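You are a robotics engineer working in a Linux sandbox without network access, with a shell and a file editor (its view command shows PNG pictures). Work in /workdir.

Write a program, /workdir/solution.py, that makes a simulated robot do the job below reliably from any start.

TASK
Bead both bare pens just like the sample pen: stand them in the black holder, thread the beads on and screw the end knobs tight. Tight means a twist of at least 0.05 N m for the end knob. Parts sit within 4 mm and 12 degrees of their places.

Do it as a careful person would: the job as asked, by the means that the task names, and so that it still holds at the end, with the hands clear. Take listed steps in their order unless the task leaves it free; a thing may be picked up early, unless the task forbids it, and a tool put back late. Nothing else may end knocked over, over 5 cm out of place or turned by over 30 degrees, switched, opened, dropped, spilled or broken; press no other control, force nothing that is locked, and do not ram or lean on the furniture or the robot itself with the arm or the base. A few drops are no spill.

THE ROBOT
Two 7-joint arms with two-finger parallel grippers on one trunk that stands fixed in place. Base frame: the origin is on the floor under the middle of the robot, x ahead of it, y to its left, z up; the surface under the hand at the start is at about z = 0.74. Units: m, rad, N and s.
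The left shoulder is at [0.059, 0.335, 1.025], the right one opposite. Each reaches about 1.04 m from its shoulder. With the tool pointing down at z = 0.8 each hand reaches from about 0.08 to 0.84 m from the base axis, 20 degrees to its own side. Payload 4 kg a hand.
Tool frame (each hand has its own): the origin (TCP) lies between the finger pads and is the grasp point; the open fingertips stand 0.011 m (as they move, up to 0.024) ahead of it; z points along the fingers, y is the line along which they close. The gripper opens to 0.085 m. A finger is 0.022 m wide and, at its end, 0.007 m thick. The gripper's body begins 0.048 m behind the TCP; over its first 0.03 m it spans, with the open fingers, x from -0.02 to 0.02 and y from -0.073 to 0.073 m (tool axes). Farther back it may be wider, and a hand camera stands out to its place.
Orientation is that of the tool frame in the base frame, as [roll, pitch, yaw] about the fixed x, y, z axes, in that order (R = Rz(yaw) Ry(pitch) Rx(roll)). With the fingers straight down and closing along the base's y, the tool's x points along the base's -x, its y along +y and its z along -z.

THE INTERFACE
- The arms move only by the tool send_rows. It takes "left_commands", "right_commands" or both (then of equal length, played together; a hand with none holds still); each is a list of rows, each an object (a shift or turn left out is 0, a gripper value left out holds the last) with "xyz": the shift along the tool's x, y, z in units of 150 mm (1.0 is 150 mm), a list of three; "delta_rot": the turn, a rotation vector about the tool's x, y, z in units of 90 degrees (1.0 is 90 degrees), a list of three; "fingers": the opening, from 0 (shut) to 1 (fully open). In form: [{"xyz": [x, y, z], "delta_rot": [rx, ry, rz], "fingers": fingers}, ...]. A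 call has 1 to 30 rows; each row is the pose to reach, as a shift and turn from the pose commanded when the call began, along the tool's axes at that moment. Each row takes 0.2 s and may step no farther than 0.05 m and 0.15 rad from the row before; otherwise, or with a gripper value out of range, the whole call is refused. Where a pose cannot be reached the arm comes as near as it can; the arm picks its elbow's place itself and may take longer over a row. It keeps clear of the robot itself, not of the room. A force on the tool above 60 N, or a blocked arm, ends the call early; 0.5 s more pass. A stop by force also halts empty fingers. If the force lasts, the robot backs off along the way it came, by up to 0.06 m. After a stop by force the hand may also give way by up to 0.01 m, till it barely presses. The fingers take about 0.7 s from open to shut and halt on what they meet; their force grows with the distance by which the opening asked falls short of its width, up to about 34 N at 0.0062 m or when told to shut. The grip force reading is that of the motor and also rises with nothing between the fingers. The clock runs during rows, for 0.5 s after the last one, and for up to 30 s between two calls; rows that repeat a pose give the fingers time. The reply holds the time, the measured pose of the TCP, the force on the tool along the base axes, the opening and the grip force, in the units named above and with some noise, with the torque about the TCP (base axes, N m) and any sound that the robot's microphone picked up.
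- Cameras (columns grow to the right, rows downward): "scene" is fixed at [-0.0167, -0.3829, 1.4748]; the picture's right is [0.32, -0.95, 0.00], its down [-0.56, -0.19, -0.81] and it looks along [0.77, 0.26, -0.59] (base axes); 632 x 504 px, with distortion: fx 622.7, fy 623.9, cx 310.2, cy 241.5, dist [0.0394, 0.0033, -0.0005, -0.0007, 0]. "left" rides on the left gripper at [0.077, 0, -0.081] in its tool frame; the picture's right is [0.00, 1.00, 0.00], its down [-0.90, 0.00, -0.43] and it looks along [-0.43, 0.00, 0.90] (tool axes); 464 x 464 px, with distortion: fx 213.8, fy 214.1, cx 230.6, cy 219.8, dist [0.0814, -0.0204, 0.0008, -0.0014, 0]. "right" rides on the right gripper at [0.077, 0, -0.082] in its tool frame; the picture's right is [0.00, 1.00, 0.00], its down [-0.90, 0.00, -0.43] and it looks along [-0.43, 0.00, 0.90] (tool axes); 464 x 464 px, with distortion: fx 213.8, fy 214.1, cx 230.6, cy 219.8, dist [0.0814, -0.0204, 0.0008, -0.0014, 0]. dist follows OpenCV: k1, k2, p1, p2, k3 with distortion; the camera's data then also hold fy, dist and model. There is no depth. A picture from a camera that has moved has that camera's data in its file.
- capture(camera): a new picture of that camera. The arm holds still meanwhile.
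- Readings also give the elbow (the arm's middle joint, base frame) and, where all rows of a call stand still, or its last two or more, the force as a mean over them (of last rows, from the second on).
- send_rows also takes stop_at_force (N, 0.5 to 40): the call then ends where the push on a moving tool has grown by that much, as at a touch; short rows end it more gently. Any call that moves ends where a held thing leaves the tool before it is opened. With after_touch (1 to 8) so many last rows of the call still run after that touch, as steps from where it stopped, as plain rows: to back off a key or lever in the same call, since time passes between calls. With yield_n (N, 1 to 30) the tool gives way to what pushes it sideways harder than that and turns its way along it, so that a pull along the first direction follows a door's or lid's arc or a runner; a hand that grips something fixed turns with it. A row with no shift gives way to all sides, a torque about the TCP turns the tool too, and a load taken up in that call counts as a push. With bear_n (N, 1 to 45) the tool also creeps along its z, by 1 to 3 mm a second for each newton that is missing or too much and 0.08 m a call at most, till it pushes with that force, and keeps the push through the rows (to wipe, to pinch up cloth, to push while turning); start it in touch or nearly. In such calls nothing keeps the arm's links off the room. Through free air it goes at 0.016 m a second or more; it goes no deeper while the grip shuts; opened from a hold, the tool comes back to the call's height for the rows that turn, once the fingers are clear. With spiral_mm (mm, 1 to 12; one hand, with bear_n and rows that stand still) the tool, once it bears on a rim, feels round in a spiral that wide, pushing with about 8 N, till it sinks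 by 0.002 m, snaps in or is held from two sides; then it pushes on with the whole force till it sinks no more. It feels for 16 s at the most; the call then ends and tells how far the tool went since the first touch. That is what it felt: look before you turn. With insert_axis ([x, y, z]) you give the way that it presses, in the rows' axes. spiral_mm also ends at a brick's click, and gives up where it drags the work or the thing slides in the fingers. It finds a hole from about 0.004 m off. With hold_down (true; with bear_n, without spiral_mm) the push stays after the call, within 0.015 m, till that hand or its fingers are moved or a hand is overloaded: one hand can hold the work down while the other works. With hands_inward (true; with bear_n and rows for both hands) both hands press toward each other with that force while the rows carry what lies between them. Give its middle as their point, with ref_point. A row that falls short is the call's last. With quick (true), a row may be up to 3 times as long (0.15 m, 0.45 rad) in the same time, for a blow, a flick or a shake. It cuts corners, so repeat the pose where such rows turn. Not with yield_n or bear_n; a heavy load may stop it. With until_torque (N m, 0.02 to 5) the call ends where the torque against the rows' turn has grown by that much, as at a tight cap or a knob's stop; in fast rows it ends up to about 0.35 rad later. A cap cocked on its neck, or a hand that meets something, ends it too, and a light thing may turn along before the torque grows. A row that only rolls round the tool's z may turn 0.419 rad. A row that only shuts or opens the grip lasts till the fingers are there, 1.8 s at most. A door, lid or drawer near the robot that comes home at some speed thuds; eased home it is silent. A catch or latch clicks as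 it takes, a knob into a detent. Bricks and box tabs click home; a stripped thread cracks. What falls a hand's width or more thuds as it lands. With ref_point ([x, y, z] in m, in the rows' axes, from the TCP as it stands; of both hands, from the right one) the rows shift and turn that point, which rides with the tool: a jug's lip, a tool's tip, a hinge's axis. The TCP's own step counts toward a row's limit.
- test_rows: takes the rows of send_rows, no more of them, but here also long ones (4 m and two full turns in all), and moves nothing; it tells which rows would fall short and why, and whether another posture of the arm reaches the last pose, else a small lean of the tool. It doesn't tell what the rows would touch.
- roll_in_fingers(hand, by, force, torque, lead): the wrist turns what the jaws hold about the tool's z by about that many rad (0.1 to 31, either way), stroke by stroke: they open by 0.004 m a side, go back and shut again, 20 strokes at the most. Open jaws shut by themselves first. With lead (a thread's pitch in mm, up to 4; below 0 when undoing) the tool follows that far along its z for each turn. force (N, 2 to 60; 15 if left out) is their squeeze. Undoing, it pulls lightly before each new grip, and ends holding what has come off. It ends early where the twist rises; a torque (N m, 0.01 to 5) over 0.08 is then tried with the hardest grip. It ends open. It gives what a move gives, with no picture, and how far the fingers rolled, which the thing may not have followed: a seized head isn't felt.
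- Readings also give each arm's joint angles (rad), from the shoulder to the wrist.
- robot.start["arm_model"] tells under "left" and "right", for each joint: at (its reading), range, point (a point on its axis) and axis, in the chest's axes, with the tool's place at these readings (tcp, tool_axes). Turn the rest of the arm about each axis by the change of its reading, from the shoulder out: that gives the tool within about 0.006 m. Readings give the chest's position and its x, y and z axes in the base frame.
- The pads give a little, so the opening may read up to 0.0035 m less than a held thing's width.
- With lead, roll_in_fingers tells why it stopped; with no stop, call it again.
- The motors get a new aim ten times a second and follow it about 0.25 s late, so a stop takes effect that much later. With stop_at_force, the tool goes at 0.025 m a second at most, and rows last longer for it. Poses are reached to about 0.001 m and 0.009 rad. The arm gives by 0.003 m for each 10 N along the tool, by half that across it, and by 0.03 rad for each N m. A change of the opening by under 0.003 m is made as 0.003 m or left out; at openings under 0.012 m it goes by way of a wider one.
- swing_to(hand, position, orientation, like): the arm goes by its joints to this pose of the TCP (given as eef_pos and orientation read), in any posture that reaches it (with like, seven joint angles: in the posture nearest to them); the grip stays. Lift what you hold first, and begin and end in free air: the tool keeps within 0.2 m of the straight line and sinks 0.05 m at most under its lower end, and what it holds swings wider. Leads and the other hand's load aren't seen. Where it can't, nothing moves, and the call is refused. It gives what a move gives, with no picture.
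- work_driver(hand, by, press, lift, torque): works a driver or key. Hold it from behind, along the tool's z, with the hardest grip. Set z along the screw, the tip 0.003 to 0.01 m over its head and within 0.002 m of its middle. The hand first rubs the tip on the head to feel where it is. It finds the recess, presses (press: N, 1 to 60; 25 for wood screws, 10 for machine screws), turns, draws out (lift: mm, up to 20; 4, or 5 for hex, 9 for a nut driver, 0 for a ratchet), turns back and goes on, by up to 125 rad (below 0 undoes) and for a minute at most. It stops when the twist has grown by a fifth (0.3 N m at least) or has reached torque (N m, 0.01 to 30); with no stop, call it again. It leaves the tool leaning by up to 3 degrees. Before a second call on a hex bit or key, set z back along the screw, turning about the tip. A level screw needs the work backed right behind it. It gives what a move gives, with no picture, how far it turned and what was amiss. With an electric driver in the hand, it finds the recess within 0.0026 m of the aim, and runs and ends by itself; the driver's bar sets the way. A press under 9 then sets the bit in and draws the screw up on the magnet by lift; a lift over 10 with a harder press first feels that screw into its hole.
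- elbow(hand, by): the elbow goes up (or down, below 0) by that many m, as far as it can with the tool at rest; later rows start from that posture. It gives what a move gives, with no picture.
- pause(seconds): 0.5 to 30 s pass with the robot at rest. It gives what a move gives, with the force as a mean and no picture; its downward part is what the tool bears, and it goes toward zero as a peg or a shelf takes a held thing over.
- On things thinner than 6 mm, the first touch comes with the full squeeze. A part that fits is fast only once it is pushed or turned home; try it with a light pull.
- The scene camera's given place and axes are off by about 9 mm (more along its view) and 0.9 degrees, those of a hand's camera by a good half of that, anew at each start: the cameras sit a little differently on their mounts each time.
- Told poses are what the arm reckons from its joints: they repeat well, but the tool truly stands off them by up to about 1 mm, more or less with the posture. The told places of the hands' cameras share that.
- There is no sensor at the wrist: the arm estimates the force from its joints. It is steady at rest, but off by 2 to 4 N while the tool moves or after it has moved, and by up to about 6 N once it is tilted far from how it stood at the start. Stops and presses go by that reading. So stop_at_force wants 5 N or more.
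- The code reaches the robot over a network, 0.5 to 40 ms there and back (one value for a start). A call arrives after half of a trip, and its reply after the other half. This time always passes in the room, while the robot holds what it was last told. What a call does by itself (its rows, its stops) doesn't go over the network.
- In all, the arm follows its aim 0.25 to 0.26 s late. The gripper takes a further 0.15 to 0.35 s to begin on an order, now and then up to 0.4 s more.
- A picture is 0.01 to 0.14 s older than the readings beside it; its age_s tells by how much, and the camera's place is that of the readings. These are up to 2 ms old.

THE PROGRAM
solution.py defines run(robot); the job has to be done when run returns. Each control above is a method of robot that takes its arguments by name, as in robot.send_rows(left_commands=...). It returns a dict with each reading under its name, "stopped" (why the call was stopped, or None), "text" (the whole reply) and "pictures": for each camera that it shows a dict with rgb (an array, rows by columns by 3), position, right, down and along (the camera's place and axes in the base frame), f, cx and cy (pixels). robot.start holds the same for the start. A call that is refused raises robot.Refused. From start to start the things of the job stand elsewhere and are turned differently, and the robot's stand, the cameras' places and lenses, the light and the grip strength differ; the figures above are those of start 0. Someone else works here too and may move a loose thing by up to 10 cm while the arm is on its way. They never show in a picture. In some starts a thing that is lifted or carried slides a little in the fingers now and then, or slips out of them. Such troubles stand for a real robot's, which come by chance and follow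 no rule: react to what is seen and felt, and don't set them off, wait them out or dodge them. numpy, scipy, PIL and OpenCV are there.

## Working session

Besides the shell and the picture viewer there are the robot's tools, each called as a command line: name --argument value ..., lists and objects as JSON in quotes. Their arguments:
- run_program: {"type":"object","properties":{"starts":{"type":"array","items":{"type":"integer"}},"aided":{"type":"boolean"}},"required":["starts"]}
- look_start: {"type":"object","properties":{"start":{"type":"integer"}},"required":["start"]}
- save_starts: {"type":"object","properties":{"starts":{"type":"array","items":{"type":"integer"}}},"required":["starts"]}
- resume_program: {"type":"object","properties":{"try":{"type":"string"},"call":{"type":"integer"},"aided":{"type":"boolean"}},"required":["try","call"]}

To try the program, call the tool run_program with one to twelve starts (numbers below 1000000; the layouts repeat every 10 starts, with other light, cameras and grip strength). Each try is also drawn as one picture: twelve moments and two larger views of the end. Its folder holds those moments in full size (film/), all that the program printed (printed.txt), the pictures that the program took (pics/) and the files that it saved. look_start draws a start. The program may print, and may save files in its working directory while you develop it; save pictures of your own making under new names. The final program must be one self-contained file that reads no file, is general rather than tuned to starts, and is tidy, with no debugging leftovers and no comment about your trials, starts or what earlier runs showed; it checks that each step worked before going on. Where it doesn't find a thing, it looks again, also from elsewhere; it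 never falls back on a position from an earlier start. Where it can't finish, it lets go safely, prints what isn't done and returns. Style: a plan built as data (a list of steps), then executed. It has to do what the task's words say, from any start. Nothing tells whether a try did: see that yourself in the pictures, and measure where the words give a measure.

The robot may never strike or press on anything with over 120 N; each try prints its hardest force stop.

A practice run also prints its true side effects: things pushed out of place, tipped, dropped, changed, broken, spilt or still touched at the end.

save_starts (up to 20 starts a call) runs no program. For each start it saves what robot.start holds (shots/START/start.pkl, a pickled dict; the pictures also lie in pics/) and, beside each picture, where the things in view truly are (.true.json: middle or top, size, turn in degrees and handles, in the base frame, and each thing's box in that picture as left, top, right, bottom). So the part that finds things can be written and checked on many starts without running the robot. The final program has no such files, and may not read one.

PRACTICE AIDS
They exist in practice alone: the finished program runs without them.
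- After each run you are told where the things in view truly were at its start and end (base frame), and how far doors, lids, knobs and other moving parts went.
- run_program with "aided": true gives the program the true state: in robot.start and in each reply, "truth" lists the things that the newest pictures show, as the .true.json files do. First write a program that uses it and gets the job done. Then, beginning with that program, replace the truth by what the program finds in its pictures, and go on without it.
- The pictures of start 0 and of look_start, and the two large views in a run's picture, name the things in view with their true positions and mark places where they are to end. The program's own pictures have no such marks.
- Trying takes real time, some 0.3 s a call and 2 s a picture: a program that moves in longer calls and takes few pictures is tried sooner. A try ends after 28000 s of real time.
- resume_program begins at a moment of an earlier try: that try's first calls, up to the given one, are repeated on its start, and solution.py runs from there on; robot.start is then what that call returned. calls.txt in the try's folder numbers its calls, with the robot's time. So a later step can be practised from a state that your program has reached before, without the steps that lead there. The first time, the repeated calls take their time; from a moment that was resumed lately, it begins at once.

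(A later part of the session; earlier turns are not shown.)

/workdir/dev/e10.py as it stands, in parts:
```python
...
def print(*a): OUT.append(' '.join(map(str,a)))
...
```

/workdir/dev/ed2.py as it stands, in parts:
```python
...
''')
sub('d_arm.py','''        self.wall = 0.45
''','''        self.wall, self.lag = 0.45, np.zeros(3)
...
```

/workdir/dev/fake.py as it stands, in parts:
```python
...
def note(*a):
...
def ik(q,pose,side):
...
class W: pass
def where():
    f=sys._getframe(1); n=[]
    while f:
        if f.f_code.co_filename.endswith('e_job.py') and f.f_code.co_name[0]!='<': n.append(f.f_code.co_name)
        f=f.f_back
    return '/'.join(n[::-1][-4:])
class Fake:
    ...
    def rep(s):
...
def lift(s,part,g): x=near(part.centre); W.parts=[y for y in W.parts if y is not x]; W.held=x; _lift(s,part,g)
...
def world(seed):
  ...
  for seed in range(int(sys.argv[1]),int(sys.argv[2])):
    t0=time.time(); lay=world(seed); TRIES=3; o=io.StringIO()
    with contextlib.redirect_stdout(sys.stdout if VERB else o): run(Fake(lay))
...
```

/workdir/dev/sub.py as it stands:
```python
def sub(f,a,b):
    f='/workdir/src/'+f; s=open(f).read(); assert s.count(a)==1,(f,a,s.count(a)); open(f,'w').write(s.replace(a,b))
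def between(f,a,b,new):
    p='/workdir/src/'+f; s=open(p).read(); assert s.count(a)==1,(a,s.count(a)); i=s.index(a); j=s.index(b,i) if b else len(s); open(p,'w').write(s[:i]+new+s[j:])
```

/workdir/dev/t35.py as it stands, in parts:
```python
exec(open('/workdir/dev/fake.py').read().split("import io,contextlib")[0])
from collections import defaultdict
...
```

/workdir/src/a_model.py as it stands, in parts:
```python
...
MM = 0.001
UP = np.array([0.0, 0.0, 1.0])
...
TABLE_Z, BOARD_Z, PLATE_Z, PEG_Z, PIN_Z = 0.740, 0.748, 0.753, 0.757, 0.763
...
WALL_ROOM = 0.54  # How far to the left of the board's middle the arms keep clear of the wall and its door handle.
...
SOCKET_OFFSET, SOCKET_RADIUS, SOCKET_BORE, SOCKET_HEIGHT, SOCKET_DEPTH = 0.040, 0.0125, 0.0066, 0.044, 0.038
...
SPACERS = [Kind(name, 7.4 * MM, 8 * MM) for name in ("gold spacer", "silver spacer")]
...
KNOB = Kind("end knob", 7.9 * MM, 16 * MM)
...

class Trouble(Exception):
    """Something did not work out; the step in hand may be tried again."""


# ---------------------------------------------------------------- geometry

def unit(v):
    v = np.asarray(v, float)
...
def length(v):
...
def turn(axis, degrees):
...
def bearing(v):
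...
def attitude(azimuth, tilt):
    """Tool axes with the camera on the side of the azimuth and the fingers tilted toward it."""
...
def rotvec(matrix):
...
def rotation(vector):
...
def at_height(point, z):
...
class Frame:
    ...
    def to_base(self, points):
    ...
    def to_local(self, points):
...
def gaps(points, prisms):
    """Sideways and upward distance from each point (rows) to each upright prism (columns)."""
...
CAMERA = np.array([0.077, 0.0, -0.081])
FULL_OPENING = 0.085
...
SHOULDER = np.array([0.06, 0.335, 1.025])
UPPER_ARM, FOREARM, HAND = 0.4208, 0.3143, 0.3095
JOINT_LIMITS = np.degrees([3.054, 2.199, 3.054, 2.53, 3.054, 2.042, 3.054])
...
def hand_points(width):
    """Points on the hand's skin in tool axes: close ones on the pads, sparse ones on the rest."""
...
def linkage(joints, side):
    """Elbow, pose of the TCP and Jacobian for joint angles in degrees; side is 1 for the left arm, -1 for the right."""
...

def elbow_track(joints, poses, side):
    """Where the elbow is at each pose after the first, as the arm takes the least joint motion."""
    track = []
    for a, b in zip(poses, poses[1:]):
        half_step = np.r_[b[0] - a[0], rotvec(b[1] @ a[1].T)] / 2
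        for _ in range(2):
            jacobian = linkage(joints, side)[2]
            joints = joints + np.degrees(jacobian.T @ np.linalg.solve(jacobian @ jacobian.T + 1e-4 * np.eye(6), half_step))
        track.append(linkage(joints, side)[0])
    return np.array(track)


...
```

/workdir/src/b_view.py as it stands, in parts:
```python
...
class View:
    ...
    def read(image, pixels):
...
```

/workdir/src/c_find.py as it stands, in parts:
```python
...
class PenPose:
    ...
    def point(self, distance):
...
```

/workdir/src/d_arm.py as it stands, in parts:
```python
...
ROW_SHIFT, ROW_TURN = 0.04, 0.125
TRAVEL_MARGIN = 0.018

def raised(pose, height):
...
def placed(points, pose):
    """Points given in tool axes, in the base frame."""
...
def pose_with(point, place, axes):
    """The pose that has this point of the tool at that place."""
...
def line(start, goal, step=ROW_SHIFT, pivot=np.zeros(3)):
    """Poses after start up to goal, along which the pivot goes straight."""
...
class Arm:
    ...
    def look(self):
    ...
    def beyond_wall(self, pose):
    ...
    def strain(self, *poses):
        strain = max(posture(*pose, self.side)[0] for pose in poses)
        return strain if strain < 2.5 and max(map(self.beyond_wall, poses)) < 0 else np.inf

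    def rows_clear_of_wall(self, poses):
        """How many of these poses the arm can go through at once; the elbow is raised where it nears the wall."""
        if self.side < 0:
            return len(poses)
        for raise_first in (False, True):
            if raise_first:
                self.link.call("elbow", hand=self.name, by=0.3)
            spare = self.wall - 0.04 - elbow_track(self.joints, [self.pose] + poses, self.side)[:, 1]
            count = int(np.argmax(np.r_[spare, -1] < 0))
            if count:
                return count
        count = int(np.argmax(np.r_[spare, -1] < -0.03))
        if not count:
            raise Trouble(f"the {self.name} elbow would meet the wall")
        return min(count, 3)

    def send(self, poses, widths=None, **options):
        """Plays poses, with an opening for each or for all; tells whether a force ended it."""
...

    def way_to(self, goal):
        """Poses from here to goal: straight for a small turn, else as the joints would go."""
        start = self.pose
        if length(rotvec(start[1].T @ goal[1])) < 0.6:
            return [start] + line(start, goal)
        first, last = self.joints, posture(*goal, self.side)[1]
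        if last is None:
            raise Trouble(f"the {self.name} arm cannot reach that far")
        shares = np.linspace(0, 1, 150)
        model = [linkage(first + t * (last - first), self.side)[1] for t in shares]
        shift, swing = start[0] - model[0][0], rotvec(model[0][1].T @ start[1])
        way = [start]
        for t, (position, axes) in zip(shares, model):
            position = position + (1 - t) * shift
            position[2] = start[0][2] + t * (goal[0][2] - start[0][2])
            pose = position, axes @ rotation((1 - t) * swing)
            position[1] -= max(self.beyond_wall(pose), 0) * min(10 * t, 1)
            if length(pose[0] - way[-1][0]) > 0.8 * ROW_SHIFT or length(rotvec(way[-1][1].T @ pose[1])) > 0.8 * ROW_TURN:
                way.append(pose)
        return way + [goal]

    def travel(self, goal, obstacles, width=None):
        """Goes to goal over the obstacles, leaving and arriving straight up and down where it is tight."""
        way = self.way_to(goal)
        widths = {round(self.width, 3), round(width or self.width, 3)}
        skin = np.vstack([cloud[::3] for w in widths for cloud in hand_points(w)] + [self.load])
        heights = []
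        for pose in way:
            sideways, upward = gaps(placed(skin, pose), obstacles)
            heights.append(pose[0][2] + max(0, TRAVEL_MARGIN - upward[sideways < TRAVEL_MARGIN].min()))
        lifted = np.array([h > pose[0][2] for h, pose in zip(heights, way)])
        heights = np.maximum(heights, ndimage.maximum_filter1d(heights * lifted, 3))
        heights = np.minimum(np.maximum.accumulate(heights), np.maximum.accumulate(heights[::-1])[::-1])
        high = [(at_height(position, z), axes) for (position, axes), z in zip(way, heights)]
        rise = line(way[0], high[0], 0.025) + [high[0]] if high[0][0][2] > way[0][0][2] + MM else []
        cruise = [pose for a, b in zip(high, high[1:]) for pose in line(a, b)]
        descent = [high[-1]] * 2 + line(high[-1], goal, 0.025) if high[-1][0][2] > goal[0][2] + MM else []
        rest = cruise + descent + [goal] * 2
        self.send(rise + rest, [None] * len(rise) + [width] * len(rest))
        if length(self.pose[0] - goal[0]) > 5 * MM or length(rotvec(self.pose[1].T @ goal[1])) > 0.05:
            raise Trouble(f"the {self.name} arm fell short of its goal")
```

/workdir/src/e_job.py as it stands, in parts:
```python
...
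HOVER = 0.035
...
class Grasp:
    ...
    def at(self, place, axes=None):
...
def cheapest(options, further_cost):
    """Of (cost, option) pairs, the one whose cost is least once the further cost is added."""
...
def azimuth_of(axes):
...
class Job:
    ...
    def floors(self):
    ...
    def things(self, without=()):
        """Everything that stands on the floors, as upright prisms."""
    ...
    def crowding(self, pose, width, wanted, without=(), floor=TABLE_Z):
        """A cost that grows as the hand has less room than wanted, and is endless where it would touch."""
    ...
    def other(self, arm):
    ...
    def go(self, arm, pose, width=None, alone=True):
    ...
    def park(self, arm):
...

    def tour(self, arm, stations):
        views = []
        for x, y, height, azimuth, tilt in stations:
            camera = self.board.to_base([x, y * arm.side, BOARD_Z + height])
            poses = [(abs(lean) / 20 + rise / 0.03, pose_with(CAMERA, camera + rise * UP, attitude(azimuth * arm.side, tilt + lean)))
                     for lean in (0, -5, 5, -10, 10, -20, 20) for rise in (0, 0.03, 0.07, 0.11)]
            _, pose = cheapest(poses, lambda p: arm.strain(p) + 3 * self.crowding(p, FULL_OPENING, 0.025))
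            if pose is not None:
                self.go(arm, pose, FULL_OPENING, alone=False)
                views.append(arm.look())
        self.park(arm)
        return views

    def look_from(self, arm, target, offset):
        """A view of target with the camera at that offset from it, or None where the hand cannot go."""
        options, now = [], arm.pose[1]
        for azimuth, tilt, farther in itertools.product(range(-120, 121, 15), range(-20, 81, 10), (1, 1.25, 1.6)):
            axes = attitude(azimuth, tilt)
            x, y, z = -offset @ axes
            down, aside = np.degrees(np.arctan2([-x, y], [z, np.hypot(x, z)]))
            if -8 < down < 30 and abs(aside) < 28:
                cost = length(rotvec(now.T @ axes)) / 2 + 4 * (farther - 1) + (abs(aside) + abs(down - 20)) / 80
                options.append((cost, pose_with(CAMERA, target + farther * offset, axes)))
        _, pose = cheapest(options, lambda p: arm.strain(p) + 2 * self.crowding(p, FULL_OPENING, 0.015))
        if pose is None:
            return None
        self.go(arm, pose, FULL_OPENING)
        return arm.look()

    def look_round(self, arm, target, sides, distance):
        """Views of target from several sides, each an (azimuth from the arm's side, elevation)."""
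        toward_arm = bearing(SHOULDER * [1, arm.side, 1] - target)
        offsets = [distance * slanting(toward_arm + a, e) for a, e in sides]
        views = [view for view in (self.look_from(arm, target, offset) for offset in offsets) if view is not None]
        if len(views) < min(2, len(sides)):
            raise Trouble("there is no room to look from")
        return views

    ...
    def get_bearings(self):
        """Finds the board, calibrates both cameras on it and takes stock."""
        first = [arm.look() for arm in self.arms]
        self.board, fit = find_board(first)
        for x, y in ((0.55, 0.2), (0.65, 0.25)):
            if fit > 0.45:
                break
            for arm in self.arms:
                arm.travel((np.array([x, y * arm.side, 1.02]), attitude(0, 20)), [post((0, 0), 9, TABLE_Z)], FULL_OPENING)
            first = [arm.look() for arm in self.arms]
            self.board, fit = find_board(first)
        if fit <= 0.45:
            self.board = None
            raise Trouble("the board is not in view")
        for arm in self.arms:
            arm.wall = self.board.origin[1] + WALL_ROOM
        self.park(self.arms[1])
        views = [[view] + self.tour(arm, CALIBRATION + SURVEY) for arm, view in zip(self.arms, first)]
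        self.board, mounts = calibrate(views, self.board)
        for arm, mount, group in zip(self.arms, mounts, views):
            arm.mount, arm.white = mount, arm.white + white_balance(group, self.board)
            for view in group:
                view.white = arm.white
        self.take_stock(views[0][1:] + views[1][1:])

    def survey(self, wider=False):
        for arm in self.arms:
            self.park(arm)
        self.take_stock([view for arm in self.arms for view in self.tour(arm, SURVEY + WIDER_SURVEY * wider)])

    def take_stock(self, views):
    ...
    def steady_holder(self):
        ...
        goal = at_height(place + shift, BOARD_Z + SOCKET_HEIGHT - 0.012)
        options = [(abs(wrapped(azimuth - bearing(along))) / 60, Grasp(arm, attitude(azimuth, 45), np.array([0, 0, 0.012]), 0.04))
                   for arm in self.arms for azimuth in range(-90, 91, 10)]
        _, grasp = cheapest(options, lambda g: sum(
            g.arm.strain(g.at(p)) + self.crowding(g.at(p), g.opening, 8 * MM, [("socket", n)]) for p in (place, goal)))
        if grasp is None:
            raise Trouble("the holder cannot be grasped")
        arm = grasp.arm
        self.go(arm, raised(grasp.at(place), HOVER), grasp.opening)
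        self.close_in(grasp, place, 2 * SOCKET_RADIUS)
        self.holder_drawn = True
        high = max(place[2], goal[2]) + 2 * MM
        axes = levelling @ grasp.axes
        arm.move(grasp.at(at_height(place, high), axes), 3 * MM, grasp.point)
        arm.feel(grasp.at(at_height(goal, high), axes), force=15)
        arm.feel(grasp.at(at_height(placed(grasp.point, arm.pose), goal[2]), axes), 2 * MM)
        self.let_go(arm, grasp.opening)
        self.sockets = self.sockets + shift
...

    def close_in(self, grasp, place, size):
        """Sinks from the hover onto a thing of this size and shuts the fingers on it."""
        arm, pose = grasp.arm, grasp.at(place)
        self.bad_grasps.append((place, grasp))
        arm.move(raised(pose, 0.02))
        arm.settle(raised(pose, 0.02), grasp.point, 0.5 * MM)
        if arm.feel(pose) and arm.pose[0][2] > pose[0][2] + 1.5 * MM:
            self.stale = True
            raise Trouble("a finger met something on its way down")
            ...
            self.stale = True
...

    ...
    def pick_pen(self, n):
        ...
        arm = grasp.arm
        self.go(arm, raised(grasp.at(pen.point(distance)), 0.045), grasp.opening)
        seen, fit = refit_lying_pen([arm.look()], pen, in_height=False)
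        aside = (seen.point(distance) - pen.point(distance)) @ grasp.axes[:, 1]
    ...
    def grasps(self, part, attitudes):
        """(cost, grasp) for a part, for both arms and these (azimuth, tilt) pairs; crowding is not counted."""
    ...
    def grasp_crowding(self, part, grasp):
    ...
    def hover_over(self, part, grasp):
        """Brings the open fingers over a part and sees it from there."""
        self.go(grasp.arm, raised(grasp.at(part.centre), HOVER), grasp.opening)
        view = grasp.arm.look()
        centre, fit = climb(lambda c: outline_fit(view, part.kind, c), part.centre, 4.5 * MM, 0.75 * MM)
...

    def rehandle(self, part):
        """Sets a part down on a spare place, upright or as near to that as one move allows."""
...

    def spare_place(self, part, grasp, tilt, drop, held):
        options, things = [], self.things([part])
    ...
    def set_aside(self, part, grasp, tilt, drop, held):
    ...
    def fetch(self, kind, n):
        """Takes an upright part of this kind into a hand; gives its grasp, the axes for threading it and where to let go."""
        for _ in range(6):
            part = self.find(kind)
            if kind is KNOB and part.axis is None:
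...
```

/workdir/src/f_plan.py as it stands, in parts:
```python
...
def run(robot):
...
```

```bash
cd /workdir && cp -r src /tmp/src_025 && cat > dev/ed5.py <<'E'
import sys; sys.path.insert(0,'/workdir/dev')
from sub import *
between('a_model.py','def elbow_track',None,'''def swivel_axes(shoulder, wrist):
    """Unit vectors along the line from shoulder to wrist and, across it, upward and outward."""
    along = unit(wrist - shoulder)
    above = unit(UP - along * along[2])
    return along, above, np.sign(shoulder[1]) * np.cross(above, along)


def joint_strain(joints, swivel):
    """A cost of a posture that is over 1 near a limit; the swivel is the elbow's, outward from the top in rad."""
    return (0.5 * (swivel - 0.2) ** 2 + (joints[4] / 150) ** 2 + (joints[6] / 330) ** 2
            + np.sum((np.maximum(np.abs(joints) - JOINT_LIMITS + 17, 0) / 13) ** 2))


def follow(joints, poses, side):
    """The elbow's y and the strain at each pose after the first, as the arm takes the least joint motion."""
    shoulder, track = SHOULDER * [1, side, 1], []
    jacobian = linkage(joints, side)[2]
    for a, b in zip(poses, poses[1:]):
        half_step = np.r_[b[0] - a[0], rotvec(b[1] @ a[1].T)] / 2
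        for _ in range(2):
            joints = joints + np.degrees(jacobian.T @ np.linalg.solve(jacobian @ jacobian.T + 1e-4 * np.eye(6), half_step))
            elbow, _, jacobian = linkage(joints, side)
        _, above, outward = swivel_axes(shoulder, b[0] - HAND * b[1][:, 2])
        track.append((elbow[1], joint_strain(joints, np.arctan2((elbow - shoulder) @ outward, (elbow - shoulder) @ above))))
    return np.array(track).T


def posture(position, axes, side, elbow_limit):
    """The strain and joint angles of the easiest posture for a tool pose, with the elbow's y under a limit."""
    shoulder, wrist = SHOULDER * [1, side, 1], position - HAND * axes[:, 2]
    reach, (along, above, outward) = length(wrist - shoulder), swivel_axes(shoulder, wrist)
    best = (np.inf, None)
    if not 0.27 < reach < UPPER_ARM + FOREARM - 0.008:
        return best
    foot = (UPPER_ARM ** 2 - FOREARM ** 2 + reach ** 2) / (2 * reach)
    for swivel in np.radians([-20, 0, 15, 30, 50]):
        offset = np.sqrt(UPPER_ARM ** 2 - foot ** 2) * (np.cos(swivel) * above + np.sin(swivel) * outward)
        upper = unit(foot * along + offset)
        if shoulder[1] + UPPER_ARM * upper[1] > elbow_limit:
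            continue
        q1, q2 = bearing(upper), np.degrees(np.arccos(upper[2]))
        frame = turn("z", q1) @ turn("y", q2)
        lower = unit(wrist - shoulder - UPPER_ARM * upper) @ frame
        q3, q4 = bearing(lower), np.degrees(np.arccos(np.clip(lower[2], -1, 1)))
        rest = (frame @ turn("z", q3) @ turn("y", q4)).T @ axes @ turn("z", 180)
        for sign in (1, -1):
            q5, q7 = bearing(sign * rest[:, 2]), bearing(sign * rest[2] * [-1, 1, 1])
            q6 = sign * np.degrees(np.arccos(np.clip(rest[2, 2], -1, 1)))
            q = np.array([-side * q1, q2, side * q3, q4, side * q5, q6, side * q7])
            strain = joint_strain(q, swivel) + (max(reach - 0.70, 0) / 0.03) ** 2
            if strain < best[0]:
                best = (strain, q)
    return best
''')
sub('a_model.py','''class Trouble(Exception):
    """Something did not work out; the step in hand may be tried again."""
''','''class Trouble(Exception):
    """Something did not work out; the step in hand may be tried again."""


class OutOfReach(Trouble):
    """An arm does not get to a pose."""
''')
sub('d_arm.py','TRAVEL_MARGIN = 0.018','TRAVEL_MARGIN, ELBOW_MARGIN = 0.018, 0.03')
sub('d_arm.py','strain = max(posture(*pose, self.side)[0] for pose in poses)','strain = max(posture(*pose, self.side, self.wall - ELBOW_MARGIN)[0] for pose in poses)')
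sub('d_arm.py','spare = self.wall - 0.04 - elbow_track(self.joints, [self.pose] + poses, self.side)[:, 1]','spare = self.wall - ELBOW_MARGIN - follow(self.joints, [self.pose] + poses, self.side)[0]')
sub('d_arm.py','''< -0.03))
        if not count:
            raise Trouble(f"the {self.name} elbow''','''< -ELBOW_MARGIN))
        if not count:
            raise OutOfReach(f"the {self.name} elbow''')
between('d_arm.py','    def way_to','    def travel','''    def joint_way(self, goal):
        """Poses from here to goal as the joints would go to the easiest posture there, or None."""
        start, first, last = self.pose, self.joints, posture(*goal, self.side, self.wall)[1]
        if last is None:
            return None
        shares = np.linspace(0, 1, int(np.abs(last - first).sum() / 4) + 3)
        model = [linkage(first + t * (last - first), self.side)[1] for t in shares]
        shift, swing = start[0] - model[0][0], rotvec(model[0][1].T @ start[1])
        way = [start]
        for t, (position, axes) in zip(shares, model):
            pose = at_height(position + (1 - t) * shift, start[0][2] + t * (goal[0][2] - start[0][2])), axes @ rotation((1 - t) * swing)
            if length(pose[0] - way[-1][0]) > 0.7 * ROW_SHIFT or length(rotvec(way[-1][1].T @ pose[1])) > 0.7 * ROW_TURN:
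                way.append(pose)
        return way + [goal]

    def way_to(self, goal):
        """The effort and the poses of the way to goal that leaves the arm more at ease: straight or by the joints."""
        options = []
        for way in filter(None, ([self.pose] + line(self.pose, goal), self.joint_way(goal))):
            way[1:-1] = [(pose[0] - [0, max(self.beyond_wall(pose), 0) * min(index / 3, 1), 0], pose[1])
                         for index, pose in enumerate(way[1:-1], 1)]
            elbow, strain = follow(self.joints, way, self.side)
            cramped = max(elbow.max() - self.wall + ELBOW_MARGIN, 0) / 0.08
            options.append((strain[-1] + strain.max() / 2 + cramped + len(way) / 40 + 0.05 * len(options), way))
        return min(options, key=lambda option: option[0])

''')
sub('d_arm.py','way = self.way_to(goal)','_, way = self.way_to(goal)')
sub('d_arm.py','raise Trouble(f"the {self.name} arm fell short','raise OutOfReach(f"the {self.name} arm fell short')
between('e_job.py','    def tour','    def look_from','''    def look_from_one_of(self, arm, options, room):
        """A view from the best of these (cost, pose) options, or None where the hand gets to none."""
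        def further_cost(pose):
            cost = arm.strain(pose)
            cost += 0 if cost == np.inf else 2.5 * self.crowding(pose, FULL_OPENING, room)
            return cost if cost == np.inf else cost / 2 + arm.way_to(pose)[0]

        _, pose = cheapest(options, further_cost)
        try:
            if pose is not None:
                self.go(arm, pose, FULL_OPENING)
                return arm.look()
        except OutOfReach:
            return None

    def tour(self, arm, stations):
        views = []
        for x, y, height, azimuth, tilt in stations:
            camera = self.board.to_base([x, y * arm.side, BOARD_Z + height])
            options = [(abs(lean) / 20 + rise / 0.03, pose_with(CAMERA, camera + rise * UP, attitude(azimuth * arm.side, tilt + lean)))
                       for lean in (0, -5, 5, -10, 10, -20, 20) for rise in (0, 0.03, 0.07, 0.11)]
            views.append(self.look_from_one_of(arm, options, 0.025))
        self.park(arm)
        return [view for view in views if view is not None]

''')
between('e_job.py','        options, now = [], arm.pose[1]','    def look_round','''        options, now = [], arm.pose[1]
        for azimuth, tilt, farther in itertools.product(range(-120, 121, 15), range(-20, 81, 10), (1, 1.25, 1.6)):
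            axes = attitude(azimuth, tilt)
            x, y, z = -offset @ axes
            down, aside = np.degrees(np.arctan2([-x, y], [z, np.hypot(x, z)]))
            if -8 < down < 30 and abs(aside) < 28:
                cost = length(rotvec(now.T @ axes)) / 4 + 4 * (farther - 1) + (abs(aside) + abs(down - 20)) / 80
                options.append((cost, pose_with(CAMERA, target + farther * offset, axes)))
        return self.look_from_one_of(arm, options, 0.015)

''')
E
python3 dev/ed5.py && grep -n "alone" src/*.py
```

```text
src/e_job.py:141:    def go(self, arm, pose, width=None, alone=True):
src/e_job.py:142:        if alone:
```

```bash
cd /workdir && cat > dev/ed6.py <<'E'
import sys; sys.path.insert(0,'/workdir/dev')
from sub import *
sub('e_job.py','''    def go(self, arm, pose, width=None, alone=True):
        if alone:
            self.park(self.other(arm))
''','''    def go(self, arm, pose, width=None):
        self.park(self.other(arm))
''')
sub('e_job.py','''        self.park(self.arms[1])
        views = [[view]''','''        views = [[view]''')
sub('e_job.py','''        for arm in self.arms:
            self.park(arm)
        self.take_stock([view''','''        self.take_stock([view''')
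between('e_job.py','    def rehandle','    def spare_place','''    def plan_rehandling(self, part, azimuths):
        """A grasp, the tilt at which to set the part down, how far it then drops, and its axis in the tool; or None."""
        tilts = np.arange(-45, 66, 5)
        ups = np.array([attitude(0, tilt)[2] for tilt in tilts])
        lowest = -np.min(hand_points(0.018)[0] @ ups.T, 0)
        options = []
        for cost, grasp in self.grasps(part, itertools.product(azimuths, range(-45, 66, 10))):
            held = part.axis @ grasp.axes
            off = np.degrees(np.arccos(np.clip(ups @ held if part.kind is KNOB else np.abs(ups @ held), -1, 1)))
            drops = np.maximum(lowest + ups @ grasp.point - part.kind.height / 2 + MM, 0)
            costs = cost + np.minimum(off / 5, 6 + off / 15) + drops / 0.005
            if part.kind not in SPACERS or abs(held[1]) < 0.5:
                options += [(costs[i], (grasp, tilts[i], drops[i], held)) for i in np.argsort(costs)[:3]]
        crowding = lru_cache(None)(lambda grasp: self.grasp_crowding(part, grasp))
        setting_down = lru_cache(None)(lambda arm, tilt: arm and None)

        def further_cost(option):
            cost = crowding(option[0])
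            return cost if cost == np.inf else cost + self.spare_place(part, *option)[0]

        return cheapest(options, further_cost)[1]

    def rehandle(self, part):
        """Sets a part down on a spare place, upright or as near to that as one move allows."""
        along_hole = [bearing(part.axis) + a + b for a in (0, 180) for b in (0, -12, 12)] if abs(part.axis[2]) < 0.9 else []
        option = self.plan_rehandling(part, along_hole) or self.plan_rehandling(part, range(0, 360, 12))
        if option is None:
            self.stale = True
            raise Trouble(f"the {part.kind.name} cannot be grasped where it lies")
        grasp = option[0]
        note("rehandle", grasp.arm.name, azimuth_of(grasp.axes), np.degrees(np.arcsin(grasp.axes[2, 0])), option[1:])
        self.hover_over(part, grasp)
        self.lift(part, grasp)
        self.set_aside(part, *option)

''')
sub('e_job.py','        setting_down = lru_cache(None)(lambda arm, tilt: arm and None)\n','')
sub('e_job.py','for _ in range(6):\n            part = self.find','for _ in range(8):\n            part = self.find')
E
python3 dev/ed6.py && (python3 dev/fake.py 0 5 > /tmp/a.txt & python3 dev/fake.py 5 10 > /tmp/b.txt; wait; cat /tmp/a.txt /tmp/b.txt | cut -c1-420)
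```

```text
0 OK t=712 pics=190 re=0 elb=1 ey=0.49 ez=1.07 cpu=30 flip[l [3, 32, 16, 98, 120, -23, -114] screw_tight/park]
1 OK t=751 pics=193 re=1 elb=2 ey=0.51 ez=1.03 cpu=34
2 OK t=801 pics=197 re=1 elb=5 ey=0.57 ez=0.92 cpu=47 flip[l [21, 41, -25, 115, -116, -20, 112] look_round/look_from/look_from_one_of/go] flip[l [-15, 89, -102, 95, -94, -117, 175] look_round/look_from/look_from_one_of/go] short[l 91 look_round/look_from/look_from_one_of/go] flip[l [5, 48, -17, 88, -163, -58, 173] look_round/look_from/look_from_one_of/go] short[l 123 put_on_knob/fetch/hover_over/go]
3 OK t=792 pics=200 re=2 elb=4 ey=0.52 ez=0.99 cpu=44 flip[l [-8, 31, 6, 99, 117, -20, -99] screw_tight/park]
4 OK t=727 pics=196 re=1 elb=0 ey=0.51 ez=1.04 cpu=42 flip[l [23, 45, 16, 109, -120, 28, -40] fetch/rehandle/hover_over/go] flip[r [12, 87, -18, -10, 17, 112, -4] look_round/look_from/look_from_one_of/go] flip[r [16, 86, -12, -14, 19, 116, 36] look_round/look_from/look_from_one_of/go] flip[r [16, 80, -12, 0, 19, 107, 47] look_round/look_from/look_from_one_of/go] short[r 16 look_round/look_from/look_from_one_of/go]
5 OK t=861 pics=211 re=3 elb=4 ey=0.53 ez=1.02 cpu=47
6 OK t=744 pics=188 re=0 elb=0 ey=0.45 ez=1.06 cpu=34 flip[l [-5, 48, -47, 110, -116, -32, 11] look_round/look_from/look_from_one_of/go]
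7 OK t=915 pics=211 re=3 elb=3 ey=0.52 ez=0.96 cpu=66 short[r 4 look_round/look_from/look_from_one_of/go]
8 OK t=734 pics=195 re=1 elb=4 ey=0.52 ez=1.09 cpu=43 flip[r [9, 57, -39, 99, 116, 25, -95] thread/fetch/lift/close_in] short[r 5 look_round/look_from/look_from_one_of/go]
9 OK t=748 pics=189 re=0 elb=2 ey=0.52 ez=1.06 cpu=32 short[l 8 look_round/look_from/look_from_one_of/go]
```

```bash
cd /workdir && cat > dev/t36.py <<'E'
exec(open('/workdir/dev/fake.py').read().split("import io,contextlib")[0])
_tr=Arm.travel
def tr(s,goal,ob,width=None):
    e,way=s.way_to(goal); q0=s.joints; n=len(W.ev); st,qq=posture(*goal,s.side,9)
    try: _tr(s,goal,ob,width)
    finally:
        q=s.joints; js=joint_strain(q,np.radians(swivel(q,s.side)))
        if js>1.3 or e>3.5 or len(W.ev)>n: print(round(W.t),s.name[0],where()[-45:],'eff %.1f n%d'%(e,len(way)),'straight' if len(way)==len(line(way[0],goal))+1 else 'joint','got %.1f'%js,np.round(q0).astype(int),np.round(q).astype(int),'sw',round(swivel(q,s.side)),'ideal %.1f'%st,np.round(qq).astype(int),goal[0].round(2),round(azimuth_of(goal[1])),round(np.degrees(np.arcsin(goal[1][2,0]))))
Arm.travel=tr
VERB=False
TRIES=3; run(Fake(world(int(sys.argv[1]))))
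E
(python3 dev/t36.py 2 > /tmp/a.txt & python3 dev/t36.py 4 > /tmp/b.txt; wait; cat /tmp/a.txt /tmp/b.txt | cut -c1-330)
```

```text
The sample reads, from the collar up: purple bead, silver spacer, pearl bead, gold spacer, teal bead
533 l look_round/look_from/look_from_one_of/go eff 1.2 n25 joint got 5.1 [ 50  64  -2 135 -72 -66 -20] [ -15   83  -97  100 -101 -117  175] sw 91 ideal 0.1 [25 45  0 94 23 52 49] [0.52 0.23 0.79] -90 -20
538 l look_round/look_from/look_from_one_of/go eff 4.1 n11 straight got 2.5 [ -15   83  -97  100 -101 -117  175] [   5   48  -17   88 -166  -56  169] sw 12 ideal 0.0 [  3  49 -20  88  17  57 -14] [0.52 0.22 0.78] -15 -10
546 l look_round/look_from/look_from_one_of/go eff 3.3 n29 joint got 2.8 [   5   48  -17   88 -166  -56  169] [ -13   49  -29   94 -173  -54  121] sw 22 ideal 0.0 [ -8  47 -21  94  -1  53 -52] [0.49 0.22 0.79] 45 -20
558 l put_on_knob/fetch/hover_over/go eff 3.1 n40 joint got 0.2 [ -13   49  -29   94 -173  -54  121] [  2  69 -10  47  -6 100 156] sw 9 ideal 0.2 [  0  69 -16  47  -2 100 153] [0.54 0.21 0.8 ] 196 39
Both pens stand in the holder, beaded like the sample, with their end knobs tight.
The sample reads, from the collar up: purple bead, silver spacer, pearl bead, gold spacer, teal bead
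303 l fetch/rehandle/hover_over/go eff 2.0 n18 straight got 1.1 [ 20  62  21  55 -35  81 -42] [  36   47   24  113 -150   28  -39] sw -18 ideal 0.2 [   5   46  -21  113  -23  -26 -147] [0.66 0.12 0.81] 160 -45
470 r look_round/look_from/look_from_one_of/go eff 0.6 n18 straight got 0.0 [  2  73 -19  25  10  89 -54] [ 15  74 -12  23  20  90  55] sw 11 ideal 0.5 [ 15  74 -16  23  23  90  54] [ 0.73 -0.18  0.81] 75 -10
Both pens stand in the holder, beaded like the sample, with their end knobs tight.
```

```bash
cd /workdir && cat > dev/ed7.py <<'E'
import sys; sys.path.insert(0,'/workdir/dev')
from sub import *
sub('a_model.py','''(joints[6] / 330) ** 2
''','''(joints[6] / 330) ** 2 + (max(36 - joints[3], 0) / 21) ** 2
''')
sub('a_model.py','strain = joint_strain(q, swivel) + (max(reach - 0.70, 0) / 0.03) ** 2','strain = joint_strain(q, swivel)')
between('d_arm.py','    def joint_way',None,'''    def joint_way(self, postures, goal):
        """Poses from here to goal as the joints would go through these postures, at an even change of height."""
        start = self.pose
        marks = np.r_[0, np.cumsum(np.abs(np.diff(postures, axis=0)).sum(1) + 1e-6)]
        shares = np.linspace(0, 1, int(marks[-1] / 4) + 3)
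        joints = np.stack([np.interp(shares * marks[-1], marks, angles) for angles in np.transpose(postures)], 1)
        model = [linkage(q, self.side)[1] for q in joints]
        shift, swing = start[0] - model[0][0], rotvec(model[0][1].T @ start[1])
        way = [start]
        for t, (position, axes) in zip(shares, model):
            pose = at_height(position + (1 - t) * shift, start[0][2] + t * (goal[0][2] - start[0][2])), axes @ rotation((1 - t) * swing)
            if length(pose[0] - way[-1][0]) > 0.7 * ROW_SHIFT or length(rotvec(way[-1][1].T @ pose[1])) > 0.7 * ROW_TURN:
                way.append(pose)
        return way + [goal]

    def ways_to(self, goal):
        """Ways to goal: straight, by the joints, and by the joints with the wrist kept bent while the forearm rolls."""
        yield [self.pose] + line(self.pose, goal)
        first, last = self.joints, posture(*goal, self.side, self.wall)[1]
        if last is not None:
            yield self.joint_way([first, last], goal)
            for bend in (55, -55):
                yield self.joint_way([first] + [np.r_[q[:5], bend, q[6]] for q in (first, last)] + [last], goal)

    def over_obstacles(self, way, obstacles, skin):
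        """The way kept off the wall and lifted over the obstacles: the poses that rise straight up, and the rest."""
        way = way[:1] + [(pose[0] - [0, max(self.beyond_wall(pose), 0) * min(index / 3, 1), 0], pose[1])
                         for index, pose in enumerate(way[1:-1], 1)] + way[-1:]
        heights = []
        for pose in way:
            sideways, upward = gaps(placed(skin, pose), obstacles)
            heights.append(pose[0][2] + max(0, TRAVEL_MARGIN - upward[sideways < TRAVEL_MARGIN].min()))
        lifted = np.array([h > pose[0][2] for h, pose in zip(heights, way)])
        heights = np.maximum(heights, ndimage.maximum_filter1d(heights * lifted, 3))
        heights = np.minimum(np.maximum.accumulate(heights), np.maximum.accumulate(heights[::-1])[::-1])
        high = [(at_height(position, z), axes) for (position, axes), z in zip(way, heights)]
        rise = line(way[0], high[0], 0.025) + [high[0]] if high[0][0][2] > way[0][0][2] + MM else []
        cruise = [pose for a, b in zip(high, high[1:]) for pose in line(a, b)]
        descent = [high[-1]] * 2 + line(high[-1], way[-1], 0.025) if high[-1][0][2] > way[-1][0][2] + MM else []
        return rise, cruise + descent + [way[-1]] * 2

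    def route(self, goal, obstacles, width=None):
        """The effort and the two legs of the way to goal that leaves the arm most at ease."""
        widths = {round(self.width, 3), round(width or self.width, 3)}
        skin = np.vstack([cloud[::3] for w in widths for cloud in hand_points(w)] + [self.load])
        best = (np.inf, None)
        for way in self.ways_to(goal):
            rise, rest = self.over_obstacles(way, obstacles, skin)
            elbow, strain = follow(self.joints, [self.pose] + rise + rest, self.side)
            cramped = max(elbow.max() - self.wall + ELBOW_MARGIN, 0) / 0.04
            effort = strain[-1] + strain.max() / 2 + cramped
            best = min(best, (effort + len(rest) / 40, (rise, rest)), key=lambda option: option[0])
            if effort < 0.6:
                break
        return best

    def travel(self, goal, obstacles, width=None):
        """Goes to goal over the obstacles, leaving and arriving straight up and down where it is tight."""
        _, (rise, rest) = self.route(goal, obstacles, width)
        self.send(rise + rest, [None] * len(rise) + [width] * len(rest))
        if length(self.pose[0] - goal[0]) > 5 * MM or length(rotvec(self.pose[1].T @ goal[1])) > 0.05:
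            raise OutOfReach(f"the {self.name} arm fell short of its goal")
''')
sub('e_job.py','arm.way_to(pose)[0]','arm.route(pose, obstacles, FULL_OPENING)[0]')
sub('e_job.py','''        def further_cost(pose):
            cost = arm.strain(pose)''','''        obstacles = self.floors() + self.things()

        def further_cost(pose):
            cost = arm.strain(pose)''')
E
python3 dev/ed7.py && sed -i 's/e,way=s.way_to(goal)/e,(r_,way)=s.route(goal,ob,width)/; s/.straight. if len(way)==len(line(way\[0\],goal))+1 else .joint.,//' dev/t36.py && (python3 dev/fake.py 0 5 > /tmp/a.txt & python3 dev/fake.py 5 10 > /tmp/b.txt; wait; cat /tmp/a.txt /tmp/b.txt | cut -c1-420)
```

```text
0 OK t=715 pics=190 re=0 elb=1 ey=0.53 ez=1.05 cpu=49 short[r 10 pen_stands/look_at_pen/go] flip[r [-17, 54, -38, 101, 116, 23, -95] thread/fetch/lift/close_in]
1 OK t=749 pics=193 re=1 elb=3 ey=0.52 ez=1.03 cpu=52
2 OK t=812 pics=197 re=1 elb=4 ey=0.69 ez=0.90 cpu=86 flip[l [21, 41, -24, 115, -115, -19, 111] look_round/look_from/look_from_one_of/go] flip[l [-15, 89, -102, 95, -94, -117, 175] look_round/look_from/look_from_one_of/go] short[l 60 look_round/look_from/look_from_one_of/go] flip[l [8, 48, -13, 88, -172, -55, 157] look_round/look_from/look_from_one_of/go] flip[l [-19, 73, -67, 70, -133, -9, 172] put_on_knob/fetch/hov
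3 OK t=774 pics=200 re=2 elb=0 ey=0.45 ez=0.99 cpu=92 flip[l [17, 39, 7, 114, -116, 22, 136] thread/fetch/hover_over/go] flip[l [1, 43, 18, 130, -117, 44, 159] thread/fetch/lift/close_in] flip[l [-1, 44, 5, 114, -119, 46, 148] screw_tight/go]
4 OK t=729 pics=196 re=1 elb=0 ey=0.48 ez=1.04 cpu=53
5 OK t=863 pics=211 re=3 elb=4 ey=0.53 ez=1.03 cpu=90 T[the left elbow would meet the wall @thread/fetch/hover_over/go/travel/send/rows_clear_of_wall]
6 OK t=741 pics=188 re=0 elb=0 ey=0.45 ez=1.03 cpu=51 short[l 9 thread/fetch/hover_over/go] flip[l [10, 43, 8, 108, -121, 16, 132] thread/fetch/hover_over/go] flip[l [-7, 50, -49, 109, -117, -31, 0] look_round/look_from/look_from_one_of/go]
7 OK t=907 pics=211 re=3 elb=4 ey=0.51 ez=0.94 cpu=113 short[r 4 look_round/look_from/look_from_one_of/go] flip[r [4, 35, -32, 122, 118, 17, -112] put_on_knob/fetch/hover_over/go] flip[r [-28, 100, -92, 53, 31, 46, 75] screw_tight/go]
8 OK t=739 pics=195 re=1 elb=4 ey=0.52 ez=0.98 cpu=90 flip[r [10, 56, -38, 99, 115, 24, -95] thread/fetch/lift/close_in] flip[r [-43, 61, -66, 121, 122, 37, -81] put_on_knob/fetch/hover_over/go] flip[r [-49, 53, -65, 116, 122, 18, -81] screw_tight/go] flip[r [-25, 25, -17, 115, 119, -16, -98] screw_tight/park] flip[r [-46, 52, -71, 122, 128, 32, -94] look_round/look_from/look_from_one_of/go]
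9 OK t=758 pics=190 re=0 elb=1 ey=0.51 ez=1.02 cpu=40 flip[r [33, 46, 17, 73, 123, -27, -121] pen_stands/look_at_pen/go] flip[r [2, 57, -46, 78, 115, 15, -79] pen_stands/look_at_pen/look_past_load/go]
```

```bash
cd /workdir && cat > dev/t37.py <<'E'
exec(open('/workdir/dev/fake.py').read().split("import io,contextlib")[0])
q0=np.array([50,64,-2,135,-72,-66,-20.]); lay=world(2); f=Fake(lay); f.q['left']=q0.copy(); f.start=f.rep()
j=Job(f); j.board=W.board; a=j.arms[0]; a.wall=W.board.origin[1]+WALL_ROOM
goal=(np.array([.52,.23,.79]),attitude(-90,-20)); ob=j.floors()+j.things()
skin=np.vstack([c[::3] for c in hand_points(.085)])
print(a.pose[0],azimuth_of(a.pose[1]),np.degrees(np.arcsin(a.pose[1][2,0])),a.wall)
for way in a.ways_to(goal):
    r,s=a.over_obstacles(way,ob,skin); P=[a.pose]+r+s; e,st=follow(q0,P,1); q=q0
    for p in P[1:]: q=ik(q,p,1)
    print(len(P),st[-1].round(1),st.max().round(1),e.max().round(2),q.round())
E
python3 dev/t37.py; python3 dev/t36.py 2 | cut -c1-300
```

```text
[0.463 0.253 0.757] 30.01516230836959 59.76881898088168 0.5148289432640928
24 0.3 1.3 0.18 [ 48.  52.  40.  94. -15.  50.  82.]
29 0.3 0.7 0.17 [ -15.   83.  -97.  100. -100. -117.  175.]
63 8.3 8.3 0.41 [ -15.   83.  -97.  100. -101. -117.  175.]
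60 0.1 0.9 0.29 [ 12.  47. -21.  94.  40.  59.  36.]
The sample reads, from the collar up: purple bead, silver spacer, pearl bead, gold spacer, teal bead
531 l look_round/look_from/look_from_one_of/go eff 1.3 n26 got 5.1 [ 49  64  -3 135 -72 -68 -20] [ -15   83  -97  100 -101 -117  175] sw 91 ideal 0.1 [25 45  0 94 23 52 49] [0.52 0.23 0.79] -90 -20
534 l look_round/look_from/look_from_one_of/go eff 4.0 n14 got 1.6 [ -15   83  -97  100 -101 -117  175] [ -20   87  -97   88 -103 -101  111] sw 94 ideal 0.0 [  4  49 -20  88  14  56 -28] [0.52 0.19 0.78] 0 -10
541 l look_round/look_from/look_from_one_of/go eff 4.0 n23 got 2.9 [ -20   87  -97   88 -103 -101  111] [  -1   48  -15   90 -174  -37   47] sw 11 ideal 0.2 [   8   47    0   90  -13   37 -118] [0.6  0.21 0.77] 120 -10
557 l put_on_knob/fetch/hover_over/go eff 3.3 n61 got 0.2 [  -1   48  -15   90 -174  -37   47] [  1  69 -11  48  -6  99 154] sw 10 ideal 0.2 [  0  69 -16  47  -2 100 153] [0.54 0.21 0.8 ] 196 39
put the end knob on pen 1: the left arm fell short of its goal
Both pens stand in the holder, beaded like the sample, with their end knobs tight.
```

```bash
cd /workdir && cat > dev/ed8.py <<'E'
import sys; sys.path.insert(0,'/workdir/dev')
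from sub import *
between('a_model.py','def follow','def posture','''def follow(joints, poses, side):
    """The elbow's y and the strain at each pose after the first, as the arm takes the least joint motion."""
    shoulder, track = SHOULDER * [1, side, 1], []
    _, (position, axes), jacobian = linkage(joints, side)
    shift, swing = position - poses[0][0], poses[0][1].T @ axes
    for pose in poses[1:]:
        before = joints
        for share in (0.5, 1):
            error = share * np.r_[pose[0] + shift - position, rotvec(pose[1] @ swing @ axes.T)]
            joints = joints + np.degrees(jacobian.T @ np.linalg.solve(jacobian @ jacobian.T + 1e-4 * np.eye(6), error))
            elbow, (position, axes), jacobian = linkage(joints, side)
        _, above, outward = swivel_axes(shoulder, position - HAND * axes[:, 2])
        swivel = np.arctan2((elbow - shoulder) @ outward, (elbow - shoulder) @ above)
        track.append((elbow[1], joint_strain(joints, swivel) + (np.abs(joints - before).max() / 25) ** 2))
    return np.array(track).T


''')
sub('d_arm.py','if effort < 0.6:','if effort < 0.55:')
E
python3 dev/ed8.py; python3 dev/t37.py; (python3 dev/fake.py 0 5 > /tmp/a.txt & python3 dev/fake.py 5 10 > /tmp/b.txt; wait; cat /tmp/a.txt /tmp/b.txt | cut -c1-380)
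```

```text
[0.463 0.253 0.757] 30.01516230836959 59.76881898088168 0.5148289432640928
24 0.4 1.3 0.17 [ 48.  52.  40.  94. -15.  50.  82.]
29 13.2 13.2 0.35 [ -15.   83.  -97.  100. -100. -117.  175.]
63 8.2 8.3 0.43 [ -15.   83.  -97.  100. -101. -117.  175.]
60 0.1 0.9 0.28 [ 12.  47. -21.  94.  40.  59.  36.]
0 OK t=718 pics=190 re=0 elb=1 ey=0.54 ez=1.07 cpu=46
1 OK t=750 pics=193 re=1 elb=1 ey=0.51 ez=1.07 cpu=57
2 OK t=792 pics=198 re=1 elb=2 ey=0.51 ez=0.98 cpu=71
3 OK t=805 pics=200 re=2 elb=2 ey=0.51 ez=1.04 cpu=76 flip[l [21, 47, -12, 93, -119, -40, 74] rehandle/set_aside/set_down/go]
4 OK t=733 pics=196 re=1 elb=0 ey=0.48 ez=1.13 cpu=51
5 OK t=872 pics=211 re=3 elb=4 ey=0.54 ez=1.02 cpu=92 T[the left elbow would meet the wall @thread/fetch/hover_over/go/travel/send/rows_clear_of_wall]
6 OK t=752 pics=188 re=0 elb=0 ey=0.48 ez=1.03 cpu=45
7 OK t=916 pics=211 re=3 elb=2 ey=0.51 ez=0.97 cpu=106
8 OK t=744 pics=195 re=1 elb=2 ey=0.51 ez=1.07 cpu=63 flip[l [16, 35, 10, 114, -122, 29, 131] screw_tight/go]
9 OK t=757 pics=190 re=0 elb=0 ey=0.50 ez=1.06 cpu=40
```

```bash
cd /workdir && cat > dev/ed9.py <<'E'
import sys; sys.path.insert(0,'/workdir/dev')
from sub import *
sub('a_model.py','np.radians([-20, 0, 15, 30, 50])','np.radians([0, -20, 15, 30, 50])')
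sub('a_model.py','''> elbow_limit:
            continue''','''> elbow_limit:
            break''')
sub('e_job.py','''        self.go(grasp.arm, raised(grasp.at(part.centre), HOVER), grasp.opening)
        view = grasp.arm.look()''','''        self.approach(grasp, part.centre)
        view = grasp.arm.look()''')
sub('e_job.py','''        self.go(arm, raised(grasp.at(place), HOVER), grasp.opening)
        self.close_in(grasp, place, 2 * SOCKET_RADIUS)''','''        self.approach(grasp, place)
        self.close_in(grasp, place, 2 * SOCKET_RADIUS)''')
sub('e_job.py','''        self.go(arm, raised(grasp.at(pen.point(distance)), 0.045), grasp.opening)
''','''        self.approach(grasp, pen.point(distance), 0.045)
''')
sub('e_job.py','''    def close_in(self, grasp, place, size):''','''    def approach(self, grasp, place, height=HOVER):
        try:
            self.go(grasp.arm, raised(grasp.at(place), height), grasp.opening)
        except Trouble:
            self.bad_grasps.append((place, grasp))
            raise

    def close_in(self, grasp, place, size):''')
E
python3 dev/ed9.py; sed -i 's/TRIES=3; o=io/TRIES=5; o=io/' dev/fake.py; (python3 dev/fake.py 10 16 > /tmp/a.txt & python3 dev/fake.py 16 22 > /tmp/b.txt; wait; cat /tmp/a.txt /tmp/b.txt | cut -c1-380)
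```

```text
10 OK t=831 pics=210 re=3 elb=0 ey=0.47 ez=1.01 cpu=70 flip[l [-1, 45, -8, 98, -115, 36, 142] screw_tight/go] flip[l [0, 57, -9, 86, -116, 43, 150] screw_tight/go]
11 OK t=816 pics=206 re=3 elb=1 ey=0.50 ez=1.04 cpu=72
12 OK t=978 pics=224 re=5 elb=2 ey=0.51 ez=0.98 cpu=111 flip[l [2, 47, -11, 105, -117, 18, -29] rehandle/hover_over/approach/go]
13 OK t=846 pics=206 re=3 elb=3 ey=0.53 ez=1.10 cpu=62
14 OK t=744 pics=195 re=1 elb=1 ey=0.51 ez=0.96 cpu=49
15 OK t=976 pics=217 re=4 elb=4 ey=0.52 ez=0.95 cpu=83
16 OK t=824 pics=200 re=2 elb=0 ey=0.47 ez=1.07 cpu=57 flip[l [21, 41, 7, 107, -115, 14, 124] carries/look_at_pen/look_past_load/go]
17 FAIL stand pen 1 in the holder; sta t=91 pics=28 re=0 elb=0 ey=0.44 ez=1.24 cpu=13 T[the pen cannot be grasped where it lies @stand_pen/pick_pen/plan_pen]
18 OK t=941 pics=222 re=5 elb=7 ey=0.51 ez=1.07 cpu=141
19 OK t=777 pics=197 re=1 elb=0 ey=0.50 ez=1.10 cpu=42
20 OK t=911 pics=217 re=4 elb=2 ey=0.51 ez=1.07 cpu=76 flip[r [22, 47, -6, 106, 119, 29, 38] rehandle/hover_over/approach/go]
21 OK t=759 pics=193 re=1 elb=2 ey=0.50 ez=0.88 cpu=41 flip[l [9, 110, -40, -5, 25, -54, -75] rehandle/set_aside/set_down/go] short[l 5 rehandle/set_aside/set_down/go]
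```

```bash
cd /workdir && cat > dev/t38.py <<'E'
exec(open('/workdir/dev/fake.py').read().split("import io,contextlib")[0])
lay=world(17); b=W.board
for k,c,a in W.parts:
    l=b.to_local(c)
    if abs(l[1])<.11: print(k.name,l)
for p in W.pens: print(b.to_local(p.tip),b.to_local(p.point(.15)))
E
python3 dev/t38.py; (python3 dev/fake.py 22 28 > /tmp/a.txt & python3 dev/fake.py 28 34 > /tmp/b.txt; wait; cat /tmp/a.txt /tmp/b.txt | cut -c1-380)
```

```text
purple bead [0.023 0.06  0.757]
pearl bead [-0.133 -0.107  0.756]
pearl bead [-0.053  0.095  0.757]
end knob [-0.112  0.024  0.761]
[-0.094  0.075  0.772] [-0.094 -0.075  0.772]
[-0.039  0.075  0.772] [-0.039 -0.075  0.772]
22 OK t=877 pics=210 re=3 elb=0 ey=0.50 ez=0.98 cpu=73 flip[l [25, 52, 42, 130, -115, 63, 151] put_on_knob/fetch/lift/close_in] flip[l [39, 21, 51, 114, 126, -36, -123] screw_tight/park]
23 OK t=814 pics=201 re=2 elb=1 ey=0.54 ez=1.07 cpu=55 flip[l [24, 44, 24, 117, -119, 33, 120] rehandle/set_aside/set_down/go] flip[l [34, 43, 18, 107, -116, 20, 120] fetch/hover_over/approach/go]
24 OK t=748 pics=196 re=1 elb=0 ey=0.48 ez=1.11 cpu=44
25 OK t=960 pics=225 re=5 elb=3 ey=0.52 ez=1.01 cpu=88
26 OK t=819 pics=202 re=2 elb=0 ey=0.48 ez=1.00 cpu=52 flip[l [-9, 51, -51, 109, -116, -32, -6] look_round/look_from/look_from_one_of/go]
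27 OK t=884 pics=211 re=3 elb=0 ey=0.51 ez=1.06 cpu=56
28 OK t=838 pics=201 re=2 elb=6 ey=0.51 ez=1.03 cpu=119 flip[l [54, 82, 86, 49, 118, -93, -97] rehandle/set_aside/set_down/go]
29 OK t=759 pics=195 re=1 elb=0 ey=0.51 ez=1.04 cpu=36
30 OK t=776 pics=197 re=1 elb=0 ey=0.49 ez=1.04 cpu=59 flip[r [-14, 57, -48, 105, 118, 31, -94] put_on_knob/fetch/lift/close_in]
31 OK t=873 pics=207 re=3 elb=1 ey=0.50 ez=1.06 cpu=68 flip[r [-38, 57, -60, 118, 121, 27, -78] fetch/hover_over/approach/go]
32 OK t=857 pics=205 re=2 elb=0 ey=0.47 ez=0.98 cpu=53 flip[l [18, 56, 36, 90, 115, -78, -21] fetch/hover_over/approach/go]
33 FAIL thread part 5 onto pen 2; put  t=700 pics=215 re=1 elb=2 ey=0.51 ez=1.12 cpu=70 T[the teal bead cannot be grasped where it lies @thread/fetch/rehandle]
```

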